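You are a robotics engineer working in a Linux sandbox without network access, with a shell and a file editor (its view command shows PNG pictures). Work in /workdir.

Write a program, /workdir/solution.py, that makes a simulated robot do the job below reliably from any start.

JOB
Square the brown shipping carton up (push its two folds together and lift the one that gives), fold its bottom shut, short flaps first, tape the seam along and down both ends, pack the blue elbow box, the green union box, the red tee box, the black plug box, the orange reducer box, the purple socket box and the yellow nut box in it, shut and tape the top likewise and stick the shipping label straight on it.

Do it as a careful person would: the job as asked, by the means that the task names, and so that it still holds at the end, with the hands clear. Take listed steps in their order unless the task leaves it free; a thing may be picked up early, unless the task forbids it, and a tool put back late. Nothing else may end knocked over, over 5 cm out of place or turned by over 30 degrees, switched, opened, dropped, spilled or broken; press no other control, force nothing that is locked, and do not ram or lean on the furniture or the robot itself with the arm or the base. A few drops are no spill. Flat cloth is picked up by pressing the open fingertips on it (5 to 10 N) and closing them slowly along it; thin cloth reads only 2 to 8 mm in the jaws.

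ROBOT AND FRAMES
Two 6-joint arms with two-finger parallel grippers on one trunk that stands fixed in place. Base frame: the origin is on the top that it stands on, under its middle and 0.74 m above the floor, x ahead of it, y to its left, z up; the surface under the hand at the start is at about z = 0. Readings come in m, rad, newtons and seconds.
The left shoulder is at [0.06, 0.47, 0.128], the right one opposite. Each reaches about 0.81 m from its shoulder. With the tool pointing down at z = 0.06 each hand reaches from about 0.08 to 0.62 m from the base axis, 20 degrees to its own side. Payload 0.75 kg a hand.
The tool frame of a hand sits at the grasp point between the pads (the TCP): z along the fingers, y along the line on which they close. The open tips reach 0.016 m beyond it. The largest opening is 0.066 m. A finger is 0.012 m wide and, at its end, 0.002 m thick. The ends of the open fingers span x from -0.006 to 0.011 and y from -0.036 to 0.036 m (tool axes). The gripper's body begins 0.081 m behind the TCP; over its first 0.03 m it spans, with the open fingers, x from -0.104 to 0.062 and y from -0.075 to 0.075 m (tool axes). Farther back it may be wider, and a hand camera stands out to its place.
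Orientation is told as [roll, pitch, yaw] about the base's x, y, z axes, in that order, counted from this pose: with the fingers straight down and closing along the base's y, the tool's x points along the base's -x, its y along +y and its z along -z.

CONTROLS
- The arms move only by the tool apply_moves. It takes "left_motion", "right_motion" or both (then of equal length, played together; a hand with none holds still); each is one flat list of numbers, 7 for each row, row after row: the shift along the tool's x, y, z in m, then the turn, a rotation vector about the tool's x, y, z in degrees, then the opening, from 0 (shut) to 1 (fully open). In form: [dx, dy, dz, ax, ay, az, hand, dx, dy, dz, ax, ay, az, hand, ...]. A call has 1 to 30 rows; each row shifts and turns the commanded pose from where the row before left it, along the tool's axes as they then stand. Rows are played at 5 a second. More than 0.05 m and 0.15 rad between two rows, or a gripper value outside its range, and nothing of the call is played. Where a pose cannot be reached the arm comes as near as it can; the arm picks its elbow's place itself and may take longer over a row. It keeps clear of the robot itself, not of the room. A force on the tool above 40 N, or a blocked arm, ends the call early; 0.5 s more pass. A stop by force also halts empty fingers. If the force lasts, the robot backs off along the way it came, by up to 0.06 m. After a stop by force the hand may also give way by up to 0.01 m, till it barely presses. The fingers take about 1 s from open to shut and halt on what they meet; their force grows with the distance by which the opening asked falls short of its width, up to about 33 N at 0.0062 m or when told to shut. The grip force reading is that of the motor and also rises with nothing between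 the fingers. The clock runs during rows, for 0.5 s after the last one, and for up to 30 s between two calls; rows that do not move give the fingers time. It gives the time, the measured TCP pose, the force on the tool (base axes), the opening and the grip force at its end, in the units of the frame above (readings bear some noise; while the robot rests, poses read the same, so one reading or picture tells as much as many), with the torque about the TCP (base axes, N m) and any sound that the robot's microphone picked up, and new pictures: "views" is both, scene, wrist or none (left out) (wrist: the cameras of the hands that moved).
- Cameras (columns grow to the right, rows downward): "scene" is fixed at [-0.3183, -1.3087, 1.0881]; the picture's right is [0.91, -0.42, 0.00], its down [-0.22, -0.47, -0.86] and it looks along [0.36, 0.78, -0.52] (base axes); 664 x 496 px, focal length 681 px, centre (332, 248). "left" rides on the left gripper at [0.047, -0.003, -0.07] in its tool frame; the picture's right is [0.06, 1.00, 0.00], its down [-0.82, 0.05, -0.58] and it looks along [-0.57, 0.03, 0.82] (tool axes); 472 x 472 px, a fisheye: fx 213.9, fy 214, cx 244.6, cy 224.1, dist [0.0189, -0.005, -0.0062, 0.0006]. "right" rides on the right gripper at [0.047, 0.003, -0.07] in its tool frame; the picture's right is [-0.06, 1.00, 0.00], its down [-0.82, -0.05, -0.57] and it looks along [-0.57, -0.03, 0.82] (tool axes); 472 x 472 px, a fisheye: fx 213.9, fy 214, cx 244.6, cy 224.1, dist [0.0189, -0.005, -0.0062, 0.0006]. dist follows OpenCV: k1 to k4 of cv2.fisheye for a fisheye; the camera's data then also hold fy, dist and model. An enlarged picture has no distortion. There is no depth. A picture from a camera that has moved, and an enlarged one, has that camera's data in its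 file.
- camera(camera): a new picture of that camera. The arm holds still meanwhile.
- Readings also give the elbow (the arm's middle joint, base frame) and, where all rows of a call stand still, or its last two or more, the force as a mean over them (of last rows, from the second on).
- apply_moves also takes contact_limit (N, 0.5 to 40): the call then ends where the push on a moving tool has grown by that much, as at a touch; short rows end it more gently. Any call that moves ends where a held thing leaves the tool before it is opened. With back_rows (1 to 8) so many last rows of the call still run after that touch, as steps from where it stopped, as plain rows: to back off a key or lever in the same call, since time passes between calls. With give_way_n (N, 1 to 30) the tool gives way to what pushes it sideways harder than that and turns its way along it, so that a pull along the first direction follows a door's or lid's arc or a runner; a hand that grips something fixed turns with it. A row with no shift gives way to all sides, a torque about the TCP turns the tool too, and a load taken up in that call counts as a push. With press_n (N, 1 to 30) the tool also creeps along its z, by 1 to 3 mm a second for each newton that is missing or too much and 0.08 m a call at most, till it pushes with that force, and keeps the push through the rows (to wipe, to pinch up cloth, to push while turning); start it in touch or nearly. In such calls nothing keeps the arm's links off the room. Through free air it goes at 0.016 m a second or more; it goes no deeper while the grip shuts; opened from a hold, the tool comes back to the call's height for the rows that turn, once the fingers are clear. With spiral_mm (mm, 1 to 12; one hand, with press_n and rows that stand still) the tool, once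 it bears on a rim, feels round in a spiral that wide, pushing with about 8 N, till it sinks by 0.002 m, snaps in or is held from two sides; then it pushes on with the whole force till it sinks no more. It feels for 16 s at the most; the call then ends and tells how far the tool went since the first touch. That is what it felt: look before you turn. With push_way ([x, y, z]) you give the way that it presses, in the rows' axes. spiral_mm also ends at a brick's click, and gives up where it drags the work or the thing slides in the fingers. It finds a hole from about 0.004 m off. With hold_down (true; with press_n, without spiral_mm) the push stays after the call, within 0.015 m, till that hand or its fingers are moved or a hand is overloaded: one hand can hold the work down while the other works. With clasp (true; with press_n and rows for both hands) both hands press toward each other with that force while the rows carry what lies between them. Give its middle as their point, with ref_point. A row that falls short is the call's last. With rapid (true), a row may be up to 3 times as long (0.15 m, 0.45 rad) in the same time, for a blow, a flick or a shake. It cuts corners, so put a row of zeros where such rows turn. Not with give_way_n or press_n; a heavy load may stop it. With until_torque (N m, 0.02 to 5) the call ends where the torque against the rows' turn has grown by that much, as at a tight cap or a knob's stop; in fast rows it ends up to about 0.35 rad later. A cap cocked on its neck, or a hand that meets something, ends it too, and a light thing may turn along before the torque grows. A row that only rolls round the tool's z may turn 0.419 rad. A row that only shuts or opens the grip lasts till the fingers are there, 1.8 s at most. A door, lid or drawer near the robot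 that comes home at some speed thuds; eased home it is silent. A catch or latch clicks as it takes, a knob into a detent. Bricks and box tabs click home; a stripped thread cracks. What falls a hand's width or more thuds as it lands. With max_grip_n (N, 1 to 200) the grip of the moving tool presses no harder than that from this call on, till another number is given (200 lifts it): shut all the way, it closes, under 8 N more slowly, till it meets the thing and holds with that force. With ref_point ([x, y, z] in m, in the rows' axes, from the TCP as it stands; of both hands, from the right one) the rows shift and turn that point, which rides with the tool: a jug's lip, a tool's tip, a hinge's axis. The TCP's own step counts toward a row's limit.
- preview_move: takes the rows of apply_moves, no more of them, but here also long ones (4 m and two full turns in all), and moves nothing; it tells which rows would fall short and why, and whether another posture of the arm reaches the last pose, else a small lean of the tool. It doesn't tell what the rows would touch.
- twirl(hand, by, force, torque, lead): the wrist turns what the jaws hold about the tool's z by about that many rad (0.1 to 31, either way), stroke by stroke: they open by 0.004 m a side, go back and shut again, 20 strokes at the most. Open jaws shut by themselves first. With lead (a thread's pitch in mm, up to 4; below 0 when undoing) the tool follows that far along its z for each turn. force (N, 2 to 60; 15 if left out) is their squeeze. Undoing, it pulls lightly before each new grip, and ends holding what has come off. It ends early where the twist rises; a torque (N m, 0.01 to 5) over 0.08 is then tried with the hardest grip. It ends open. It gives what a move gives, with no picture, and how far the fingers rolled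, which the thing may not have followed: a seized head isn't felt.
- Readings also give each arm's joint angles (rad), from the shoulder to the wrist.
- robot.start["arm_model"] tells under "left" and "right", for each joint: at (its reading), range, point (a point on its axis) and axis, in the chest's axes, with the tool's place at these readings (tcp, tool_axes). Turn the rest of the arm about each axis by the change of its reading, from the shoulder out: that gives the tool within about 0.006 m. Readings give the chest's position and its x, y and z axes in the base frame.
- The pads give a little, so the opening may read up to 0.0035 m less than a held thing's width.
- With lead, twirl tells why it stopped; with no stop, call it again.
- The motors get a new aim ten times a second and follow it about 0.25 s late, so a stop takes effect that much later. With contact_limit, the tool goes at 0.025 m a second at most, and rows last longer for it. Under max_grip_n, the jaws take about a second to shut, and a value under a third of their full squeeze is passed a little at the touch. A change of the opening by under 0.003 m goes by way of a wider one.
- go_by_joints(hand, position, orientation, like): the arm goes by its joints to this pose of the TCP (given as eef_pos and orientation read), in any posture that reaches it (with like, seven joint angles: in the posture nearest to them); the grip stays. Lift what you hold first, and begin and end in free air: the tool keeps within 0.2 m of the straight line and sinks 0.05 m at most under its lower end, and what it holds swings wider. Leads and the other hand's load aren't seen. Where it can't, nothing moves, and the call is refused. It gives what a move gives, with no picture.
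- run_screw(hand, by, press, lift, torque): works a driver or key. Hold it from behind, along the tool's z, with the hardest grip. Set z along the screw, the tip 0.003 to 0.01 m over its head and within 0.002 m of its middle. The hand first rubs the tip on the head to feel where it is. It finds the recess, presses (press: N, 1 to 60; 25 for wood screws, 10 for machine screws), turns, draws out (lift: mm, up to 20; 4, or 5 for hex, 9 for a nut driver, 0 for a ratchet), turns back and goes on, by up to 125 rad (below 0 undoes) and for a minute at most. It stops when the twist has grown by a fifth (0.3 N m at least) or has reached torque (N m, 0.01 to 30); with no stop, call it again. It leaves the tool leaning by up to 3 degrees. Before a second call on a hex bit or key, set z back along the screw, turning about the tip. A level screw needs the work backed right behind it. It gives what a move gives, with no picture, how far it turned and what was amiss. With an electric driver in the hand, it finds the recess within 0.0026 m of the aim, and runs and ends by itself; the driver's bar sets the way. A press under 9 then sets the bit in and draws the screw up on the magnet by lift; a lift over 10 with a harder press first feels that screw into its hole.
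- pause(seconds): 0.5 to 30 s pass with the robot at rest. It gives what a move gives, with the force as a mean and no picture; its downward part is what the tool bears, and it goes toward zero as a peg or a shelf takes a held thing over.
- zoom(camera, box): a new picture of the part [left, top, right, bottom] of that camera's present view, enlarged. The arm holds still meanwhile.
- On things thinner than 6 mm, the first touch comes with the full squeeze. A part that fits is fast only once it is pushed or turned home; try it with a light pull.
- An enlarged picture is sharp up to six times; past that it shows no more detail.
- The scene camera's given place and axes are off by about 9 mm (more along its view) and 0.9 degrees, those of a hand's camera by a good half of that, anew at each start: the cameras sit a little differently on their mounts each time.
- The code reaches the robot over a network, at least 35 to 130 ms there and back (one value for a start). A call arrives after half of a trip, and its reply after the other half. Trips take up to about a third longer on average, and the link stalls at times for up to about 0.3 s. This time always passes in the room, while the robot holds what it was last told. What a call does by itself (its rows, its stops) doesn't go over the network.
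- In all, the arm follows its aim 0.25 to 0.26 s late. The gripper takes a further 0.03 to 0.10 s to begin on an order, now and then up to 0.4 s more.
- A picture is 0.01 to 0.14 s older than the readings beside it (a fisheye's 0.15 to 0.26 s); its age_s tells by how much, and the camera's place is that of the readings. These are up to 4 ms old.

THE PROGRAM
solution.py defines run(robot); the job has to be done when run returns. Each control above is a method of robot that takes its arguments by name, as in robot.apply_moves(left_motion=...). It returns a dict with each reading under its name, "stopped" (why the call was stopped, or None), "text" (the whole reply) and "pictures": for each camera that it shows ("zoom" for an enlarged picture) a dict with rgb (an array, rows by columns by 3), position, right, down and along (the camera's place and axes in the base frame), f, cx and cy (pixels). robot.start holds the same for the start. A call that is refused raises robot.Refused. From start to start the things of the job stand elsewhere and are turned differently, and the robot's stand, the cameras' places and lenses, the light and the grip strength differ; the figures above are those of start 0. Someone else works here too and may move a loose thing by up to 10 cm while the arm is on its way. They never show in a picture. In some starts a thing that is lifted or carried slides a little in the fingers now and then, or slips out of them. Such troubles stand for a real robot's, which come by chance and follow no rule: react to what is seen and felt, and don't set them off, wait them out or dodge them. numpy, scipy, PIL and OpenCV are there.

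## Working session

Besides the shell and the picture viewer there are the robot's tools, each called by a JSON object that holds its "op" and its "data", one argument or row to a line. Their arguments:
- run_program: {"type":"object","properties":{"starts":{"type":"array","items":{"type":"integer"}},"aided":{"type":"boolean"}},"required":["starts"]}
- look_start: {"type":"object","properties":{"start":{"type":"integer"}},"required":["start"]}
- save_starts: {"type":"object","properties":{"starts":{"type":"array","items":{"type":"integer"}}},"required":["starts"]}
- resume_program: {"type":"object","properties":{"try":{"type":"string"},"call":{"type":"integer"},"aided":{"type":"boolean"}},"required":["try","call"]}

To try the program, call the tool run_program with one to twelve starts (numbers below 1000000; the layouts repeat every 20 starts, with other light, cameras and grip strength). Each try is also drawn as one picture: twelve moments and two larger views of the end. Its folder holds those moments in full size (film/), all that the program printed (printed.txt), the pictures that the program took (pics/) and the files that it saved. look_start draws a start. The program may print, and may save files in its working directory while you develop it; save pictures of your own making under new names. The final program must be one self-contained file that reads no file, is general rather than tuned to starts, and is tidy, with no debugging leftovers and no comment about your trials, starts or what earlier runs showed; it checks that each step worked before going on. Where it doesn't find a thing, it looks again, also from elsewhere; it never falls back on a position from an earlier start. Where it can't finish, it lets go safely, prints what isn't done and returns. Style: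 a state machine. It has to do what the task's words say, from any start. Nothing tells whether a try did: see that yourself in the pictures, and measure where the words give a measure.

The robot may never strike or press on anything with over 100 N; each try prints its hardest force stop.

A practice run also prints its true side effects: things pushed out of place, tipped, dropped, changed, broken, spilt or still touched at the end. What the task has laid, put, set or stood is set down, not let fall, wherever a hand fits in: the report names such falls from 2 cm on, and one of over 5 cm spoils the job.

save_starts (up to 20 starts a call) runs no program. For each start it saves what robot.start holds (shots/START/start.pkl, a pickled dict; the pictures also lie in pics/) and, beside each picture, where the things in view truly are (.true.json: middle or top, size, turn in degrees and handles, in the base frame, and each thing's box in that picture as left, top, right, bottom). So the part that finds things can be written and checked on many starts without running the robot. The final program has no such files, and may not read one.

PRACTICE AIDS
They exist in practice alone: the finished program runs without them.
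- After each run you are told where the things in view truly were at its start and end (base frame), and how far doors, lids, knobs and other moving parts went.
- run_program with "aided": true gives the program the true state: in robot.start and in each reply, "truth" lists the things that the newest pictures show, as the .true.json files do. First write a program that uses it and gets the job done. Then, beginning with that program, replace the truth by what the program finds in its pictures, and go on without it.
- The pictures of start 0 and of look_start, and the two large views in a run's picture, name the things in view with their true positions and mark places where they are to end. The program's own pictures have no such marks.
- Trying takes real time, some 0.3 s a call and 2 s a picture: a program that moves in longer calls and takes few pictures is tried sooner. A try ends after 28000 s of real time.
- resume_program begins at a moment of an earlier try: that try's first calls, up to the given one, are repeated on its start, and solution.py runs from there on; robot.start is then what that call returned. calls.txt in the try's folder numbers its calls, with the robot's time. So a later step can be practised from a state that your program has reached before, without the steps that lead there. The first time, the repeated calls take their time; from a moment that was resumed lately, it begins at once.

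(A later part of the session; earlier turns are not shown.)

```bash
cd /workdir; cat src/j_boxes.py; ls runs/103_start133 runs/103_start133/pics | head -40; head -60 runs/103_start133/printed.txt | cut -c1-220
```

```text
# ---------------------------------------------------------------- carrying the small boxes

IN_HAND = np.array([0.003, 0.002, 0.003, 3 * DEG, 3 * DEG, 3 * DEG])
SET_DOWN = np.array([0.003, 0.003, 0.0005, 4 * DEG, 0.002, 0.002])
OFF_CENTRE, FINGER_ROOM, LEANS = 0.008, 0.092, (0, 20, -20, 38, -38)


def plot(centre, yaw, length, width):
    """A rectangle of the bench, as a tall placed solid."""
    return cuboid(length, width, 1.0, ""), turn(2, yaw), np.asarray(centre[:3]) * FLAT


def rim(length, width, z, count=14):
    """Points round a level rectangle."""
    corners = np.array(rectangle(-length / 2, length / 2, -width / 2, width / 2, z))
    return np.vstack([np.linspace(a, b, count, endpoint=False) for a, b in zip(corners, np.roll(corners, -1, axis=0))])


def gaps_to(points, solids):
    """Distance of each point from the nearest of the placed solids' bounding boxes (negative inside)."""
    least = np.inf
    for solid, R, p in solids:
        least = np.minimum(least, distance_outside(np.abs((np.atleast_2d(points) - p) @ R) - solid.half))
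    return least


def stance(R):
    """For a box with axes R: which axis is upright, which is the shorter level one, and the axes set exactly level."""
    upright = int(np.abs(R[2]).argmax())
    up = R[:, upright] * np.sign(R[2, upright])
    tilt = cross(up, Z)
    return upright, 1 if upright == 2 else 2, rot(unit(tilt) * np.arcsin(norm(tilt))) @ R


class Carrying(Surveying):
    def holding(self, name, p, R, opening=0.0):
        """The pose of the hand that brings the thing it holds to a place."""
        state = self.belief[name]
        tool_R = R @ attitude(state).T
        return Pose(p - tool_R @ state[:3], tool_R, opening)

    def box_grip(self, name, side, lean, opening):
        p, R = self.belief.pose(name)
        upright, narrow, level = stance(R)
        down = frame(-Z, side * level[:, narrow])
        tool_R = down @ turn(1, lean * DEG)
        point = p + (BOX_SIZE[upright] / 2 - 0.002 - abs(lean) * 0.0002) * Z - OFF_CENTRE * down[:, 0]
        return {"hover": [Pose(point - 0.06 * tool_R[:, 2], tool_R, opening)],
                "down": [Pose(point - 0.03 * tool_R[:, 2], tool_R, opening), Pose(point, tool_R, opening)],
                "lift": [Pose(point + 0.06 * Z, tool_R, 0.0)]}

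    def box_grips(self, leans):
        return [(abs(lean) / 40 + 30 * (FULL_OPENING - opening), side, lean, opening)
                for side in (1, -1) for lean in leans for opening in (FULL_OPENING, 0.056)]

    def can_grip(self, name, leans=(0,), least=0.004):
        options = self.options(lambda _, *variant: self.box_grip(name, *variant), {"left": self.box_grips(leans)})
        return bool(self.arms.rate("left", options["left"], Room(self.arms, "left", touch=[name], other=False), 1, least))

    def box_dragging(self, hand, name, shift, flip, azimuth, pitch):
        p, R = self.belief.pose(name)
        tool_R = rolled(frame(heading(azimuth, pitch), heading(azimuth + 90)), flip)
        top = p + BOX_SIZE[stance(R)[0]] / 2 * Z - 0.006 * unit(shift)

        def at(share, z):
            return tip_pose(top + share * shift + z * Z, tool_R, 0.018)

        return {"hover": [at(0, 0.045)], "down": [at(0, 0.015), at(0, 0.002)], "drag": [at(1, 0.002)], "leave": [at(1, 0.05)]}

    def drag_box(self, name):
        """Draw a box that cannot be gripped where it lies out into the open, with the fingertips on its top."""
        arms, belief = self.arms, self.belief
        p = belief.pose(name)[0]
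        solids = belief.solids([n for n in belief.things() if n in THINGS and n != name]) + FIXTURES
        shifts = []
        for length, azimuth in itertools.product((0.05, 0.08, 0.11, 0.15), range(0, 360, 20)):
            shift = length * heading(azimuth)
            gaps, reach = gaps_to(p + np.linspace(0, 1, 6)[:, None] * shift, solids), norm((p + shift - SHOULDER["left"]) * FLAT)
            if gaps.min() > min(gaps[0], 0.04) - 0.002:
                shifts.append((length + 4 * max(0, abs(reach - 0.37) - 0.14) + 8 * max(0, 0.06 - gaps[-1]), shift))
        variants = [(2 * cost + abs(pitch - 60) / 150, name, shift, flip, azimuth, pitch)
                    for cost, shift in sorted(shifts, key=lambda s: s[0])[:3]
                    for flip in (0, 1) for azimuth in range(0, 360, 30) for pitch in (70, 55, 42)]
        if not variants:
            raise Trouble(f"the {name} box is hemmed in")
        script = self.prepare(name, self.box_dragging, {"left": variants})
        script.run("down")
        self.bear_down(["left"], 0.003)
        shift = script.variants["left"][1]
        belief.loosen(name, [0.01, 0.01, 0, 15 * DEG])
        belief[name][:3] += shift
        arms.follow(step=0.008, left=[Pose(arms.pose("left").p + shift)])
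        script.run("leave", step=0.02)
        self.eyes.tumbled.add(name)
        self.inspect(name, ["left"], pitch=70)

    def take_box_aside(self, name, needed):
        """Move a box to where it is out of the way and can be gripped from straight above."""
        if name not in self.belief.holder:
            if not self.can_grip(name, LEANS):
                return self.drag_box(name)
            self.pick_box(name, LEANS)
        self.park_box(name, needed)

    def pick_box(self, name, leans=(0,), hand="left"):
        arms, belief = self.arms, self.belief
        if name in self.eyes.unsure:
            self.inspect(name, [hand])
        script = self.prepare(name, lambda _, *variant: self.box_grip(name, *variant), {hand: self.box_grips(leans)})
        self.eyes.unsure.add(name)
        script.run("down", step=0.015, slack=0.007)
        arms.grip(**{hand: 0.0})
        if not BOX_SIZE[2] - 0.005 < arms.width(hand) < BOX_SIZE[1] + 0.003:
            arms.grip(**{hand: FULL_OPENING})
            self.eyes.tumbled.add(name)
            raise Trouble(f"the {name} box was missed")
        p, R = belief.pose(name)
        if abs(arms.width(hand) + 0.0005 - BOX_SIZE[stance(R)[1]]) > 0.004:
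            R = R @ turn(0, -np.pi / 2)
            belief[name][:] = as_state(p * FLAT + BOX_SIZE[stance(R)[0]] / 2 * Z, R)
        arms.hold(name, hand, IN_HAND)
        self.eyes.unsure.discard(name)
        script.run("lift", step=0.02)
        if arms.width(hand) < arms.held_width[hand] - 0.003:
            arms.follow(step=0.01, must=False, **{hand: [Pose(arms.pose(hand).p - 0.042 * Z)]})
            belief.let_go(name, JUST_FOUND)
            arms.grip(**{hand: FULL_OPENING})
            raise Slipped(name)
        self.check_held(name)

    def check_held(self, name):
        """See how a thing sits in the fingers now."""
        self.belief.loosen(name, IN_HAND * [1, 0.2, 1, 0.3, 0.3, 3])
        self.eyes.study([self.eyes.look(self.belief.holder[name])])

    def box_placing(self, name, spot, R):
        """Stages that set the held box down with its middle over a spot, turned as R."""
        hand = self.belief.holder[name]
        place = self.holding(name, spot + (BOX_SIZE[stance(R)[0]] / 2 + 0.002) * Z, R)
        opened = min(FULL_OPENING, self.arms.width(hand) + 0.013)
        return {"hover": [Pose(place.p + 0.085 * Z, place.R, 0.0)],
                "down": [Pose(place.p + 0.02 * Z, place.R, 0.0), place],
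                "open": [Pose(place.p, place.R, opened)] * 2,
                "leave": [Pose(place.p + 0.085 * Z, place.R, opened)]}

    def free_spots(self, name, needed):
        """Places (x, y, azimuth) for a box, off the needed plots and with room for the fingers; snug ones come first."""
        belief = self.belief
        places = np.array(list(itertools.product(np.arange(0.04, 0.58, 0.015), np.arange(0.1, 0.545, 0.015), range(0, 180, 30))))
        reach = np.linalg.norm(places[:, :2] - SHOULDER["left"][:2], axis=1)
        places, reach = (values[(reach > 0.2) & (reach < 0.52)] for values in (places, reach))
        others = [n for n in belief.things() if n in THINGS and n != name]
        solids = belief.solids(others) + FIXTURES
        for other in set(others) & set(BOXES):
            p, R = belief.pose(other)
            needed = needed + [plot(p, azimuth_of(R[:, stance(R)[1]]) * DEG, FINGER_ROOM, 0.03)]

        def room(points, solids):
            spread = points @ turn(2, places[:, 2] * DEG).transpose(0, 2, 1) + (places * FLAT)[:, None]
            return gaps_to(spread.reshape(-1, 3), solids).reshape(len(places), -1).min(axis=1)

        gap = np.minimum(room(rim(*BOX_SIZE[:2], 0.02, 3), solids + needed), room(rim(0.03, FINGER_ROOM, 0.02, 3), solids))
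        moved = np.linalg.norm(places[:, :2] - belief.pose(name)[0][:2], axis=1)
        cost = 0.2 * moved + 2 * np.abs(gap - 0.012) + 2 * np.maximum(np.abs(reach - 0.35) - 0.1, 0)
        return [places[i] for i in np.argsort(cost) if gap[i] > 0.007]

    def park_box(self, name, needed):
        """Set the held box down on the bench, where it is out of the way and easy to take up again."""
        hand = self.belief.holder[name]
        _, narrow, level = stance(self.belief.pose(name)[1])
        level = turn(2, (90 - azimuth_of(level[:, narrow])) * DEG) @ level

        def maker(_, place, turned):
            return self.box_placing(name, place * FLAT, turn(2, (place[2] + turned) * DEG) @ level)

        def easy_to_take(place):
            with self.belief.supposing():
                self.belief.let_go(name, SET_DOWN)
                middle = place * FLAT + BOX_SIZE[stance(level)[0]] / 2 * Z
                self.belief[name][:] = as_state(middle, turn(2, place[2] * DEG) @ level)
                return self.can_grip(name, least=0.008)

        places = self.free_spots(name, needed)[:400]
        for first in range(0, len(places), 10):
            variants = {hand: [(0.01 * k, place, turned) for k, place in enumerate(filter(easy_to_take, places[first:first + 10]))
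                               for turned in (0, 180)]}
            if self.score(maker, variants) == -1:
                continue
            choices = self.arms.choose(self.options(maker, variants), other=False)
            self.go(choices)
            self.check_held(name)
            script = self.script(maker, {hand: choices[hand].option[2]})
            script.run("down", step=0.015)
            self.set_free(name)
            script.run("open", "leave", step=0.025)
            self.eyes.study([self.eyes.look(hand)])
            return
        raise Trouble(f"there is no room for the {name} box")

    def set_free(self, name, floor=0.0):
        """The held box will now rest level on the floor under it."""
        self.belief.let_go(name, SET_DOWN)
        p, R = self.belief.pose(name)
        upright, _, level = stance(R)
        self.belief.set(name, as_state(p * FLAT + (floor + BOX_SIZE[upright] / 2) * Z, level @ turn(1, 1e-3)), SET_DOWN)

    def lay_down(self, name, hand):
        """Lower a held thing onto whatever is under it, and let go."""
        pose, balls = self.arms.pose(hand), self.arms.balls(hand)[LOAD]
        solids = self.belief.solids([n for n in self.belief.things() if n in THINGS and n not in self.belief.holder])
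        drop = min(min(ball[2], cast(ball[:3], -Z[None], solids)[0][0]) - ball[3] for ball in balls)
        self.arms.follow(step=0.01, must=False, **{hand: [Pose(pose.p - max(0, drop) * Z)]})
        self.belief.let_go(name, JUST_FOUND)
        self.arms.grip(**{hand: FULL_OPENING})
        self.withdraw(hand)

    def box_gap(self, name, plots):
        p, R = self.belief.pose(name)
        return gaps_to(p + MODELS[name].solids[0].corners @ R.T, plots).min()

    def clear_boxes(self, needed):
        """Carry away every box that lies on the needed plots."""
        for _ in range(2 * len(BOXES)):
            name = self.belief.held_by("left")
            if name is None:
                loose = [n for n in BOXES if n not in self.packed]
                in_the_way = [n for n in loose if self.box_gap(n, needed) < 0.002]
                if not in_the_way:
                    return
                name = max(in_the_way, key=lambda n: self.belief[n][1])
            self.take_box_aside(name, needed)
        raise Trouble("the bench does not get clear")


runs/103_start133:
calls.txt
ck_047_make_room.pkl
ck_051_make_room.pkl
ck_051_recover.pkl
ck_055_make_room.pkl
ck_055_recover.pkl
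ck_142_make_room.pkl
ck_142_recover.pkl
ck_198_make_room.pkl
ck_198_recover.pkl
ck_259_make_room.pkl
ck_259_recover.pkl
ck_310_give_up.pkl
ck_310_recover.pkl
ck_312_done.pkl
film
film.png
ft.txt
log.txt
looks
pics
printed.txt
solution.py

runs/103_start133/pics:
000_left.json
000_left.png
000_right.json
000_right.png
000_scene.json
000_scene.png
005_zoom.json
005_zoom.png
008_left.json
008_left.png
012_left.json
012_left.png
016_left.json
016_left.png
make_room: there is no room to work on the carton
make_room: there is no room to work on the carton
make_room: the carton does not stay in one place
make_room: the carton does not stay in one place
make_room: the carton does not stay in one place
make_room: the carton does not stay in one place
Not done: square the carton, fold the bottom, tape the bottom, pack the boxes, fold the top, tape the top, stick the label on straight and flat
```

```bash
cd /workdir; cat src/g_eyes.py; sed -n 1,110p src/e_view.py; ls runs/103_start133/looks | head -30; python3 dev/mont.py tmp/m1.png 3 1 runs/103_start133/pics/000_scene.png runs/103_start133/pics/005_zoom.png runs/103_start133/looks/047_s.jpg; head -40 runs/103_start133/log.txt | cut -c1-260
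```

```text
# ---------------------------------------------------------------- finding and following the things

UNMOVED = np.array([0.0003, 0.0003, 0, 0.2 * DEG, 0, 0])
JUST_FOUND = np.array([0.007, 0.007, 0.0004, 7 * DEG, 0.002, 0.002])
IN_PADS = np.array([0.005, 0.0007, 0.005, 0.6 * DEG, 0.6 * DEG, 4 * DEG])
ANY_WAY_UP = np.array([0.008, 0.008, 0.006, 8 * DEG, 10 * DEG, 8 * DEG])
FOLDED_FLAT, FLAT_LEVEL = 2 * DEG, 0.0066
BOX_STANCES = ((BOX_SIZE[2] / 2, 0, 0), (BOX_SIZE[1] / 2, 90 * DEG, 0), (BOX_SIZE[0] / 2, 0, 89.5 * DEG))


def lying_carton(middle, yaw, skew):
    """The state of the carton on its front wall, with the flaps straight."""
    level = CARD + WIDTH / 2 * np.sin(skew)
    return np.r_[middle[:2], level, yaw, 90 * DEG, 0, skew, np.zeros(8)]


def framed_prints(view, height):
    """Middle and direction of the white patches in a black frame that, at this height, are the size of a box's print."""
    found, white = [], view.rgb.min(axis=2)
    for level in (0.45, 0.7):
        _, patches, stats, _ = cv2.connectedComponentsWithStats((white > level).astype(np.uint8), connectivity=4)
        for k in np.flatnonzero((stats[:, cv2.CC_STAT_AREA] > 50) & (stats[:, cv2.CC_STAT_AREA] < 20000)):
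            patch = (patches == k).astype(np.uint8)
            rays = view.rays(cv2.convexHull(cv2.findNonZero(patch))[:, 0])
            if rays[:, 2].max() < -0.3 and view.p[2] > height:
                corners = view.p + rays * (height - view.p[2]) / rays[:, 2:]
                middle, size, angle = cv2.minAreaRect(corners[:, :2].astype(np.float32))
                surround = view.rgb[cv2.dilate(patch, np.ones((5, 5), np.uint8)) > patch]
                if (0.038 < max(size) < 0.066 and 0.015 < min(size) < 0.032 and np.ptp(surround, axis=1).mean() < 0.14
                        and all(norm(middle - other) > 0.006 for other, _ in found)):
                    found.append((np.array(middle), (angle + 90 * (size[0] < size[1])) * DEG))
    return found


def coloured(view, state):
    """Whether a picture shows one of the darker boxes' colours where a box in this state would be."""
    inside = np.array(list(itertools.product(np.linspace(-0.42, 0.42, 6), repeat=3))) * BOX_SIZE
    rgb = view.sample(view.pixels(state[:3] + inside @ attitude(state).T)[None])
    return max(likeness(rgb, colour).mean() for colour in ("green", "blue", "purple")) > 0.12


class Eyes:
    """Takes pictures and keeps the estimate in step with them."""

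    def __init__(self, robot, arms):
        self.robot, self.arms, self.belief = robot, arms, arms.belief
        self.white, self.whole = {}, {}
        self.tumbled, self.unsure, self.doubts = set(), set(), []
        self.stowed, self.floors, self.sealed, self.gun_fallen = [], (0,), False, False

    def view(self, camera, picture):
        if camera != "scene" and picture.get("model") == "fisheye":
            self.arms.settle(camera, picture)
        balls = np.vstack([self.arms.balls(h)[:ARM_BALLS - 1 if h == camera else LOAD.start] for h in HANDS])
        view = View(picture, camera, self.belief, balls, self.white.get(camera))
        self.white[camera] = view.white
        self.whole.setdefault(camera, view)
        return view

    def look(self, camera):
        return self.view(camera, self.robot.camera(camera=camera)["pictures"][camera])

    def close_up(self, point, radius, camera="scene"):
        """An enlarged picture of a ball of space."""
        whole = self.whole[camera]
        whole.place()
        half = np.minimum(whole.focal[0] * radius / norm(point - whole.p), whole.size[1] / 2) * whole.size / whole.size[1]
        centre = np.clip(whole.pixels(np.asarray(point, float)), half, whole.size - half)
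        box = np.round(np.r_[centre - half, centre + half]).astype(int).tolist()
        return self.view(camera, self.robot.zoom(camera=camera, box=box)["pictures"]["zoom"])

    def study(self, views, fingers=False, guesses=()):
        """Refine the whole estimate. What is not where it should be is searched for in the same pictures."""
        belief = self.belief
        names = [n for n in belief.things() if n in THINGS or fingers and n.split()[0] in [v.camera for v in views]]
        for name in names:
            if name in THINGS and name != "leaflet":
                belief.loosen(name, UNMOVED)
        before = belief.snapshot()
        match = fit_edges(views, names)
        lost = [n for n in names if match.denies(n) or n == "carton" and (guesses or match.flaws(n))
                or n == "gun" and {0, 1} & set(match.flaws(n))]
        lost = [n for n in lost if n in THINGS and n not in self.stowed]
        doubted = [n for n in BOXES if match.doubts(n) and n not in (*lost, *self.stowed, *belief.holder)]
        if lost or doubted:
            belief.restore(before)
            for name in doubted:
                self.seek(name, views)
            for name in lost:
                if not (self.seek_carton(views, guesses) if name == "carton" else self.seek(name, views)):
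                    self.unsure.add(name)
                    if name != "gun" or name not in belief.holder:
                        names.remove(name)
            match = fit_edges(views, names) if names else Match()
        self.unsure -= {name for name in names if match.confirms(name)}
        if match.confirms("carton"):
            self.doubts = []
        return match

    def trial(self, name, state, spread, views, alone=False):
        """How well a thing's outline can be fitted from one starting state; the estimate stays as it is."""
        belief = self.belief
        with belief.supposing():
            if alone:
                belief.cov[:] = 0
            belief.set(name, state, spread)
            match = fit_edges(views, [name], rounds=3)
            fitted = belief[name].copy()
        for view in views:
            view.place()
        seen, matched = match.tally(name)
        good = match.confirms(name)
        if name == "black":
            good &= match.confirms(name, 1, least=7) or matched > 0.8 * (match.name == name).sum() > 15
            good &= name in belief.holder or not all(coloured(view, fitted) for view in views)
        return Trial(matched - 0.8 * (seen - matched), good, fitted)

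    def over_carton(self, point):
        p, R = self.belief.pose("carton")
        return (np.abs((point - p) @ R)[:2] < (LENGTH / 2, WIDTH / 2)).all()

    def glimpses(self, name, view):
        """Whether a box's colour shows where the box should be; the black one has its print instead."""
        p, R = self.belief.pose(name)
        top = p + np.abs(R[2]) @ BOX_SIZE / 2 * Z
        if name == "black":
            return any(norm(middle - p[:2]) < 0.025 for middle, _ in framed_prints(view, top[2]))
        grid = np.linspace(-0.035, 0.035, 25)
        pixels = view.pixels(top + np.array([[(x, y, 0) for x in grid] for y in grid]))
        return likeness(view.sample(pixels), name).mean() > 0.1

    def guesses(self, name, colours):
        """States in which a thing would explain a patch of its colour."""
        if name in BOXES:
            stances = BOX_STANCES if name in self.tumbled else BOX_STANCES[:1]
            return [[(*p[:2], floor + z, yaw, roll, pitch) for z, roll, pitch in stances for yaw in np.arange(4) * np.pi / 4]
                    for floor in self.floors for p, area in colours.patches(name, floor + 0.022)
                    if 0.0005 < area < 0.007 and self.may_lie(name, p) and (floor == 0 or self.over_carton(p))]
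        if name == "carton":
            return [[lying_carton(p, yaw * DEG, FOLDED_FLAT) for yaw in (-120, -90, -60)]
                    for p, area in colours.patches("card", FLAT_LEVEL) if area > 0.008]
        if name == "feeder":
            return [[(*p[:2], FEEDER_SIZE[2] / 2, yaw * DEG, 0, 0) for yaw in (-130, -90, -50)]
                    for p, area in colours.patches("slate", 0.04) if 0.002 < area < 0.03]
        if name == "gun":
            turns = range(0, 360, 40) if name in self.tumbled else (-35, 0, 35)
            states = [np.array([0, 0, GUN_WIDTH / 2, yaw * DEG, 0, 0]) for yaw in turns]
            return [[state + np.r_[(p - attitude(state) @ ROLL) * FLAT, 0, 0, 0] for state in states]
                    for p, area in colours.patches("tape", 0.035) if 0.002 < area < 0.016]
        if name == "leaflet":
            return [[(x, y, 0, 0, 0, 30 * DEG) for x in (0.46, 0.54)] for y in (-0.03, 0.04, 0.11)]
        return []

    def by_print(self, view):
        """States in which the black box would explain a white patch; it has no colour to be found by."""
        states = []
        for top in np.add(self.floors, BOX_SIZE[2]):
            for middle, yaw in framed_prints(view, top):
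                states += [np.r_[np.r_[middle, top] - turn(2, a) @ PRINT_AT, a, 0, 0] for a in (yaw, yaw + np.pi)]
        if "black" in self.belief:
            states += [self.belief["black"] + a * np.eye(6)[3] for a in (0, np.pi)]
        return [state for state in states if self.may_lie("black", state[:3])]

    def may_lie(self, name, p):
        """A box lies on the bench, in the carton or on a box in it, and not where another one is."""
        others = {n: p - self.belief.pose(n)[0] for n in BOXES if n != name and n in self.belief and n not in self.unsure}
        borne = p[2] < 0.05 or self.over_carton(p) and any(norm(away[:2]) < 0.04 for away in others.values())
        return borne and p[1] > -0.2 and all(norm(away) > 0.03 for n, away in others.items() if n not in self.rivals(name))

    def rivals(self, name):
        """A coloured box that is missing may have been taken for the black one, which it resembles in the shade."""
        missing = name in BOXES and name != "black" and (name not in self.belief or name in self.unsure)
        return ["black"] if missing and "black" in self.belief and "black" not in (*self.stowed, *self.belief.holder) else []

    def seek(self, name, views):
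        """Search each picture for a thing that rests on the bench. Tells whether it was found."""
        belief = self.belief
        if name in belief.holder:
            return self.seek_held(name, views)
        if name not in THINGS:
            return False
        if name == "gun" and self.gun_fallen:
            return self.seek_fallen_gun(views)
        reach = {"carton": 0.09, "feeder": 0.05, "leaflet": 0.045}.get(name, 0.02)
        swing = (8 if name == "leaflet" else 22) * DEG
        spread = np.r_[JUST_FOUND, 0.002, np.full(8, 0.004)] if name == "carton" else JUST_FOUND
        anywhere = name not in belief or name in self.unsure or name in self.tumbled
        trials = []
        for view in views:
            colours = ColourMap(view, name, self.rivals(name))
            groups = [group for group in self.guesses(name, colours) if anywhere or norm(group[0][:2] - belief[name][:2]) < 0.18]
            found = [best_by_colour([colours], group, reach, swing) for group in groups[:8]]
            turns = range(0, 360 if name == "black" else 180 if name in BOXES else 1, 45)
            starts = [state + turned * DEG * np.eye(len(state))[3]
                      for state, support, _ in sorted(found, key=lambda f: -f[1] * f[2])[:2]
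                      if support > (0.1 if name == "leaflet" else 0.35) for turned in turns]
            if name == "black":
                starts += [state for state in self.by_print(view) if anywhere or norm(state[:2] - belief[name][:2]) < 0.18]
            elif name in BOXES and name in belief:
                starts.append(belief[name].copy())
            trials += [(self.trial(name, state, spread, [view], alone=True), view) for state in starts]
        trials = [(trial, view) for trial, view in trials if trial.good]
        if trials:
            best, view = max(trials, key=lambda pair: pair[0].score)
            mistaken = {n for n in self.rivals(name) if norm(belief[n][:3] - best.state[:3]) < 0.03}
            belief.absent |= mistaken
            self.unsure |= mistaken
            belief.set(name, best.state, spread)
            belief.tie(name, view.p, view.twists())
        return bool(trials)

    def seek_fallen_gun(self, views):
        """A gun that has fallen may lie on either side, stand on edge or lean on something."""
        starts = []
        for view in views:
            colours, found = ColourMap(view, "gun"), []
            reds = [p for p, _ in colours.patches("red", 0.05, 0.2)]
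            rolls = [p for p, area in colours.patches("tape", 0.05, 0.1)
                     if 0.0015 < area < 0.02 and any(norm(p - red) < 0.1 for red in reds)]
            for p, pitch, roll in itertools.product(rolls[:2], (0, -20, 22, 44), range(0, 360, 30)):
                axes = [attitude(np.array([0, 0, 0, yaw, roll, pitch]) * DEG) for yaw in range(0, 360, 40)]
                height = -((GUN_CORNERS - ROLL) @ axes[0][2]).min()
                middle = view.p + (p - view.p) * (height - view.p[2]) / (0.05 - view.p[2])
                found.append(best_by_colour([colours], [as_state(middle - G @ ROLL, G) for G in axes], 0.025, 20 * DEG))
            starts += [state for state, support, _ in sorted(found, key=lambda f: -f[1] * f[2])[:5] if support > 0.35]
        trials = [self.trial("gun", self.trial("gun", state, ANY_WAY_UP, views).state, ANY_WAY_UP, views) for state in starts]
        best = max((trial for trial in trials if trial.good), key=lambda trial: trial.score, default=None)
        if best:
            self.belief.set("gun", best.state, ANY_WAY_UP)
        return bool(best)

    def seek_held(self, name, views):
        """A held thing can pivot about the line between the pads, and slide across it."""
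        p, R = self.belief[name][:3].copy(), attitude(self.belief[name])
        for slides in ([0 * Z], [0.012 * Z, 0.024 * Z, 0.014 * X, -0.014 * X, 0.018 * (Z + X), 0.018 * (Z - X)]):
            starts = [as_state(pivot @ p + slide, pivot @ R)
                      for slide in slides for pivot in turn(1, np.arange(-56, 41, 8) * DEG)]
            best = max((self.trial(name, state, IN_PADS, views) for state in starts), key=lambda t: t.score)
            if best.good:
                self.belief.set(name, best.state, IN_PADS)
                return True
        return False

    def seek_carton(self, views, guesses):
        """Search round the carton's expected state and some others, then for the flaps that do not fit."""
        belief = self.belief
        spread = np.maximum(belief.spread("carton"), np.r_[0.008, 0.008, 0, 4 * DEG, np.zeros(11)])
        starts = [belief["carton"].copy(), *guesses, *self.doubts]
        trials = [self.trial("carton", state, spread, views) for state in starts]
        for turned in (0, 40, -40) if "carton" in self.unsure else (0,):
            if not max(trials, key=lambda t: t.score).good:
                maps, spin = [ColourMap(view, "carton") for view in views], turned * DEG * np.eye(len(spread))[3]
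                moved = [best_by_colour(maps, [state + spin], 0.09, 25 * DEG)[0] for state in starts]
                trials += [self.trial("carton", state, spread, views) for state in moved]
        best = max(trials, key=lambda t: t.score)
        before = belief.snapshot()
        belief.set("carton", best.state, spread)
        if belief["carton"][SKEW] > 45 * DEG and abs(belief["carton"][4]) < 20 * DEG and not self.sealed:
            for flap in (FRONT, BACK, RIGHT, LEFT):
                self.seek_flap(views, flap)
            best = self.trial("carton", belief["carton"].copy(), belief.spread("carton"), views)
        if not best.good:
            belief.restore(before)
        return best.good

    def seek_flap(self, views, flap):
        """Try an upper flap at every angle, and take the best if it is clearly better than the expected one."""
        state = self.belief["carton"]

        def support(angle):
            state[UPPER + flap], total = angle, 0.0
            for view in views:
                outline = Outline(view, ["carton"], only=4 + flap)
                if len(outline.point):
                    offsets, strength, hidden = outline.search(8)
                    near = np.abs(offsets) < 1 + 0.003 * view.focal[0] / outline.dist[:, None]
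                    met = ((strength > 0.15) & near).any(axis=1)
                    total += met.sum() - 0.7 * (~met & ~hidden & ~outline.alike).sum()
            return total

        expected = state[UPPER + flap]
        angles = np.r_[expected, np.arange(-70, 96, 5) * DEG]
        scores = np.array([support(angle) for angle in angles])
        state[UPPER + flap] = expected
        if scores.max() > max(scores[0], 0) + 8:
            self.belief.set("carton", [angles[scores.argmax()]], [4 * DEG], first=UPPER + flap)


Trial = collections.namedtuple("Trial", "score good state")


# ---------------------------------------------------------------- pictures

# hue and its tolerance (degrees), least and greatest saturation, least and greatest brightness
COLOURS = {"card": (33, 8, 0.24, 0.8, 0.05, 1.3), "tape": (30, 10, 0.5, 1.1, 0.15, 1.6),
           "blue": (218, 16, 0.4, 1.1, 0.25, 1.6), "green": (138, 25, 0.32, 1.1, 0.15, 1.6),
           "red": (0, 9, 0.42, 1.1, 0.2, 1.6), "orange": (19.5, 7, 0.5, 1.1, 0.3, 1.6),
           "purple": (261, 18, 0.32, 1.1, 0.2, 1.6), "yellow": (47, 8, 0.5, 1.1, 0.3, 1.6),
           "black": (0, 999, -1, 0.4, -1, 0.42), "slate": (0, 999, -1, 0.55, -1, 0.5),
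           "paper": (0, 999, -1, 0.2, 0.75, 9), "print": (0, 999, -1, 0.3, 0.45, 9),
           "grey": (0, 999, -1, 0.4, -1, 0.95)}
NEAREST = 0.036  # a camera shows nothing sharply that is nearer


def likeness(rgb, colour, rim=False):
    """From 0 to 1: how well white-balanced pixels fit a named colour (paler, on a thin or glossy rim)."""
    hue, tolerance, dull, vivid, dark, bright = COLOURS[colour]
    if rim and colour in (*BOXES, "tape"):
        tolerance, dull, bright = tolerance + 5, dull * 0.45, bright + 0.12
    h, s, v = np.moveaxis(cv2.cvtColor(np.ascontiguousarray(rgb), cv2.COLOR_RGB2HSV), 2, 0)
    fit = ramp(np.abs(wrap(h - hue, 360)), tolerance + 3, tolerance - 3)
    fit *= ramp(s, dull - 0.05, dull + 0.05) * ramp(s, vivid + 0.05, vivid - 0.05)
    return fit * ramp(v, dark - 0.04, dark + 0.04) * ramp(v, bright + 0.06, bright - 0.06)


def robot_likeness(rgb):
    """From 0 to 1: dark and without colour, as the arms and the rim of a fisheye are."""
    top = rgb.max(axis=-1)
    return ramp(top, 0.52, 0.42) * np.maximum(ramp((top - rgb.min(axis=-1)) / (top + 1e-3), 0.3, 0.2), top < 0.06)


class View:
    """A picture, with the white of the bench scaled to one, and the camera that took it."""

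    def __init__(self, picture, camera, belief, balls, white=None):
        self.camera, self.belief = camera, belief
        rgb = picture["rgb"].astype(np.float32)
        self.white = self.find_white(rgb) if white is None else white
        self.rgb = cv2.GaussianBlur(rgb / self.white, (0, 0), 0.6)
        self.size = np.array(rgb.shape[1::-1])
        self.focal = np.array([picture["f"], picture.get("fy", picture["f"])])
        self.centre = np.array([picture["cx"], picture["cy"]]) - 0.5
        self.dist = picture["dist"] if picture.get("model") == "fisheye" else None
        self.told_p = np.array(picture["position"], float)
        self.told_R = frame(picture["along"], np.array(picture["down"], float))
        self.balls = balls
        if camera != "scene":
            self.in_tool = forward(camera, belief.read[camera])[1].T @ self.told_R
        self.place()

    @staticmethod
    def find_white(rgb):
        pixels = rgb[::4, ::4].reshape(-1, 3)
        top = pixels.max(axis=1)
        lit = pixels[(top > 0.47 * np.percentile(top, 97)) & (top < 252)]
        if len(lit) < 50:
            return np.full(3, 200, np.float32)
        tint = np.ptp(lit, axis=1) / lit.max(axis=1)
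        plain = lit[tint <= max(0.24, np.percentile(tint, 40))]
        level = plain.sum(axis=1)
        return np.median(plain[level >= np.percentile(level, 40)], axis=0)

    def place(self):
        """Put the camera where the estimate has it."""
        if self.camera == "scene":
            e = self.belief["scene"]
            self.p, self.R = self.told_p + e[3:], rot(e[:3]) @ self.told_R
        else:
            e = self.belief[self.camera][MOUNT]
            p, R = self.belief.tool(self.camera)
            self.p, self.R = p + R @ (CAMERA_AT[self.camera] + e[3:]), R @ rot(e[:3]) @ self.in_tool

    def twists(self):
        """How the camera moves with every entry of the estimate."""
        belief = self.belief
        if self.camera == "scene":
            J = np.zeros((6, len(belief.mean)))
            J[:, belief.slot["scene"]] = free_twists(np.eye(3), self.p)
        else:
            J = belief.tool_twists(self.camera)
            J[:, belief.slot[self.camera]][:, MOUNT] = free_twists(belief.tool(self.camera)[1], self.p)
        return J

    def bend(self, angle):
        k, a = self.dist, angle * angle
        return angle * (1 + a * (k[0] + a * (k[1] + a * (k[2] + a * k[3]))))

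    def pixels(self, points):
        local = (points - self.p) @ self.R
        if self.dist is None:
            return self.centre + self.focal * local[..., :2] / np.maximum(local[..., 2:], 1e-3)
        r = np.hypot(local[..., 0], local[..., 1]) + 1e-12
        angle = np.minimum(np.arctan2(r, local[..., 2]), 1.5)
        return self.centre + self.focal * local[..., :2] * (self.bend(angle) / r)[..., None]

    def rays(self, pixels):
        xy = (np.asarray(pixels, float) - self.centre) / self.focal
        if self.dist is None:
            return unit(np.concatenate([xy, np.ones(xy.shape[:-1] + (1,))], axis=-1)) @ self.R.T
        r = np.hypot(xy[..., 0], xy[..., 1])[..., None] + 1e-12
        angle = np.minimum(r, 1.4)
        for _ in range(3):
            angle = np.minimum(angle + r - self.bend(angle), 1.5)
        return np.concatenate([xy / r * np.sin(angle), np.cos(angle)], axis=-1) @ self.R.T

    def shows(self, pixels):
        inside = ((pixels > 2) & (pixels < self.size - 3)).all(axis=-1)
        if self.dist is not None:
            inside &= np.linalg.norm((pixels - self.centre) / self.focal, axis=-1) < 1.07
        return inside

007.pkl
007_l.jpg
010.pkl
010_l.jpg
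013.pkl
013_l.jpg
016.pkl
016_l.jpg
018.pkl
018_l.jpg
021.pkl
021_l.jpg
023.pkl
023_l.jpg
025.pkl
025_l.jpg
027.pkl
027_l.jpg
030.pkl
030_r.jpg
032.pkl
032_r.jpg
034.pkl
034_r.jpg
036.pkl
036_r.jpg
039.pkl
039_r.jpg
041.pkl
041_r.jpg
#0 t0 ===== survey cpu 1 pics 0 real 0
#5 t5   go l 0.97  q[-1.   0.3  1.2 -0.   1.6  0. ]
#7 t8    found carton [332  15   7] [-92.  90.   0.]
#7 t8 look l 0.0s car 113/114 
#7 t8    found gun [ 504 -325   29] [-2. -0. -0.]
#7 t8    found leaflet [526  87   0] [-0. -0. 30.]
#7 t8    found blue [255 261  18] [94. -0. -0.]
#7 t8    found green [131 172  18] [-8. -0. -0.]
#7 t8    found red [346 275  18] [34.  0.  0.]
#10 t16 look l 0.1s car 93/93 
#13 t25 look l 0.1s car 100/108 
#16 t36 look l 0.1s car 103/106 
#18 t43    found leaflet [531  99   0] [-2.  0. 30.]
#18 t43    found blue [260 278  18] [94. -0. -0.]
#18 t43    found red [353 294  18] [33. -0. -0.]
#18 t43 look l 0.6s car 95/95 
#18 t43    found feeder [ 233 -225   37] [-83.  -0.   0.]
#21 t52 look l 0.1s car 93/106 lea 5/9 
#21 t52   go l 0.62  q[-1.4 -0.2  2.1  0.   1.5 -0. ]
#23 t58 look l 0.1s car 58/58 fee 15/29 
#23 t58    found purple [256 380  18] [22.  0. -0.]
#23 t58    wall [0.665 0.585]
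#23 t58   go l 0.89  q[-0.5 -0.2  1.9  0.   1.7  0. ]
#25 t61 look l 0.1s car 48/63 lea 0/12 
#25 t61    found orange [429 500  18] [105.  -0.   0.]
#25 t61    found yellow [238 470  18] [116.   0.   0.]
#25 t61    wall [0.665 0.646]
#25 t61   go l 0.89  q[-0.3 -0.3  2.  -0.   1.2  0. ]
#27 t63 look l 0.1s car 63/64 pur 8/12 
#27 t63    found black [467 389  18] [121.  -0.   0.]
#27 t63    wall [0.665 0.646]
#28 t64   go r 0.96  q[ 1.   0.5  0.8 -0.   1.8  0. ]
#30 t67 look r 0.2s car 78/81 UNSURE ['feeder']
#32 t73 look r 0.1s car 79/89 fee 14/26 lea 7/11 UNSURE ['feeder']
#34 t76 look r 0.1s car 74/75 blu 6/9 UNSURE ['feeder']
#36 t82 look r 0.1s car 82/87 fee 7/12 bla 8/12 UNSURE ['feeder']
#39 t90 look r 0.2s car 82/90 UNSURE ['feeder']
#41 t97 look r 0.1s car 83/88 fee 5/10 UNSURE ['feeder']
#41 t97   go r 0.89  q[ 0.6 -0.6  2.1 -0.   1.6  0. ]
#43 t103    found gun [ 498 -318   28] [ 0. -0.  0.]
```

View /workdir/tmp/m1.png

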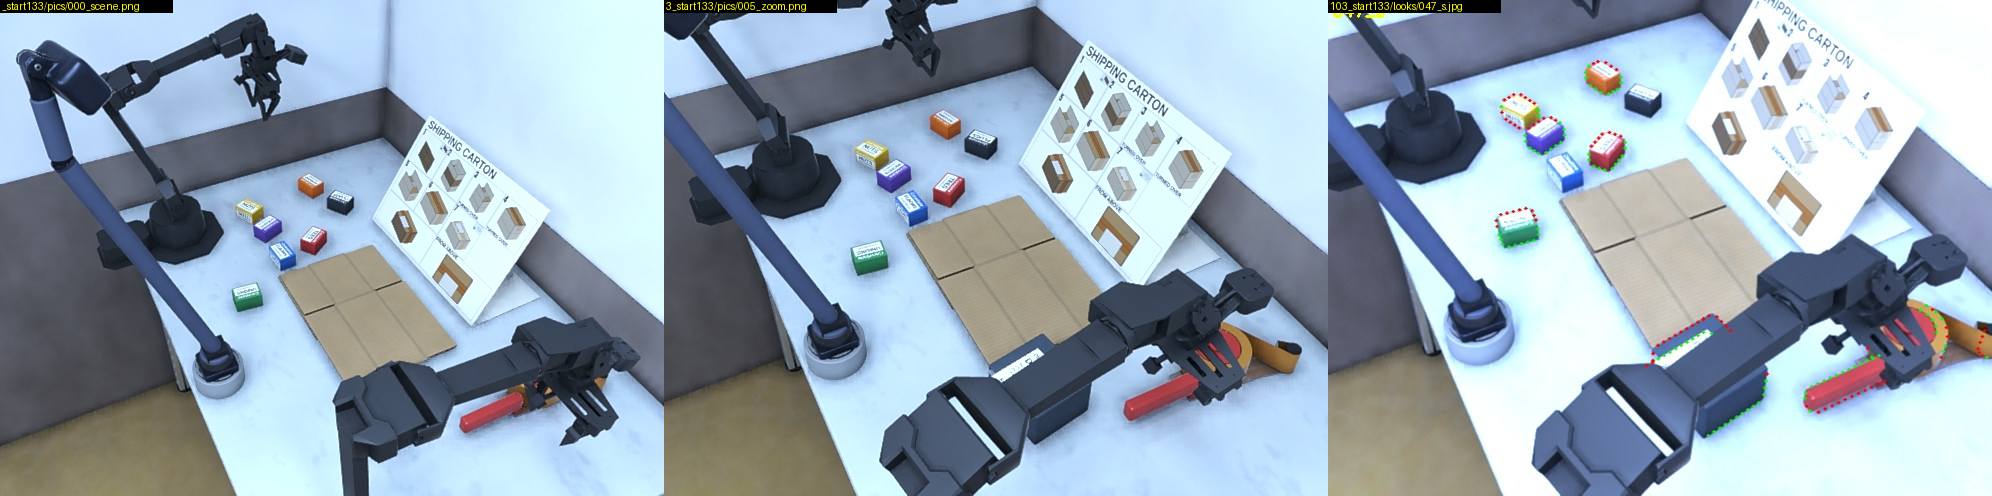

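```bash
cd /workdir; cat > tmp/w.py <<'E'
import numpy as np, glob
from PIL import Image
def old(rgb):
    pixels = rgb[::4, ::4].reshape(-1, 3)
    top = pixels.max(axis=1)
    lit = pixels[(top > 0.47 * np.percentile(top, 97)) & (top < 252)]
    if len(lit) < 50:
        return np.full(3, 200, np.float32)
    tint = np.ptp(lit, axis=1) / lit.max(axis=1)
    plain = lit[tint <= max(0.24, np.percentile(tint, 40))]
    level = plain.sum(axis=1)
    return np.median(plain[level >= np.percentile(level, 40)], axis=0)
def new(rgb):
    pixels = rgb[::4, ::4].reshape(-1, 3)
    top = pixels.max(axis=1)
    lit = pixels[top > 0.47 * np.percentile(top, 97)]
    tint = np.ptp(lit, axis=1) / lit.max(axis=1)
    plain = lit[tint <= max(0.24, np.percentile(tint, 40))]
    level = plain.sum(axis=1)
    return np.median(plain[level >= np.percentile(level, 40)], axis=0)
fs=sorted(glob.glob('runs/10[13]_*/pics/000_*.png')+glob.glob('runs/09[5-9]_*/pics/000_*.png')+glob.glob('shots/*/pics/000_*.png'))
rows=[]
for f in fs:
    rgb=np.asarray(Image.open(f).convert('RGB')).astype(np.float32)
    o,n=old(rgb),new(rgb)
    top=rgb.max(axis=2)
    rows.append((o.sum()/n.sum(),f,o,n,(top>=252).mean(),((top>200)&(top<252)).mean()))
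rows.sort(key=lambda r:r[0])
print(len(rows))
for r in rows[:24]: print('%.2f'%r[0],r[1],r[2],r[3],'%.2f %.2f'%r[4:])
rgb=np.asarray(Image.open('runs/103_start133/pics/000_scene.png').convert('RGB'))
print(rgb[350:360,260:290].mean((0,1)),rgb[430:460,260:300].mean((0,1)),rgb[150:160,330:350].mean((0,1)),rgb[40:60,500:550].mean((0,1)),rgb[280:290,340:360].mean((0,1)))
E
python3 tmp/w.py
```

```text
309
0.67 runs/103_start133/pics/000_scene.png [167. 163. 149.] [214. 247. 255.] 0.40 0.14
0.85 shots/308/pics/000_left.png [195. 212. 233.] [245. 255. 255.] 0.27 0.11
0.87 shots/308/pics/000_right.png [197. 216. 237.] [240. 255. 255.] 0.27 0.10
0.88 runs/103_start142/pics/000_scene.png [203. 215. 227.] [234. 243. 254.] 0.19 0.26
0.90 runs/096_start11/pics/000_left.png [206. 225. 237.] [234. 253. 255.] 0.24 0.17
0.90 shots/11/pics/000_left.png [206. 225. 237.] [234. 253. 255.] 0.24 0.17
0.91 runs/096_start2/pics/000_right.png [208. 224. 239.] [236. 246. 255.] 0.21 0.22
0.91 runs/097_start2/pics/000_right.png [208. 224. 239.] [236. 246. 255.] 0.21 0.22
0.91 shots/2/pics/000_right.png [208. 224. 239.] [236. 246. 255.] 0.21 0.22
0.91 runs/103_start134/pics/000_left.png [198. 217. 236.] [222. 238. 254.] 0.16 0.22
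0.92 shots/318/pics/000_left.png [198. 211. 230.] [218. 231. 249.] 0.12 0.23
0.92 shots/14/pics/000_scene.png [229. 232. 237.] [254. 254. 254.] 0.26 0.37
0.92 shots/300/pics/000_left.png [216. 231. 238.] [241. 252. 254.] 0.16 0.25
0.92 runs/095_start82/pics/000_right.png [224. 227. 232.] [248. 243. 253.] 0.19 0.24
0.92 shots/300/pics/000_right.png [220. 226. 228.] [235. 245. 254.] 0.17 0.28
0.92 runs/095_start84/pics/000_scene.png [207. 219. 239.] [227. 238. 254.] 0.25 0.23
0.93 runs/103_start133/pics/000_left.png [190. 204. 230.] [205. 220. 247.] 0.11 0.27
0.94 shots/318/pics/000_scene.png [199. 218. 241.] [212. 232. 254.] 0.20 0.28
0.95 runs/096_start7/pics/000_left.png [217. 224. 234.] [230. 235. 246.] 0.10 0.30
0.95 runs/097_start7/pics/000_left.png [217. 224. 234.] [230. 235. 246.] 0.10 0.30
0.95 shots/7/pics/000_left.png [217. 224. 234.] [230. 235. 246.] 0.10 0.30
0.95 runs/095_start84/pics/000_left.png [193. 212. 242.] [204. 222. 252.] 0.13 0.25
0.95 runs/096_start0/pics/000_scene.png [207. 220. 243.] [217. 231. 254.] 0.23 0.33
0.95 runs/097_start0/pics/000_scene.png [207. 220. 243.] [217. 231. 254.] 0.23 0.33
[193.91666667 227.67       254.65666667] [207.9725     245.4625     254.71666667] [132.685 159.06  190.415] [209.52  241.911 254.779] [162.895 154.985 133.405]
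```

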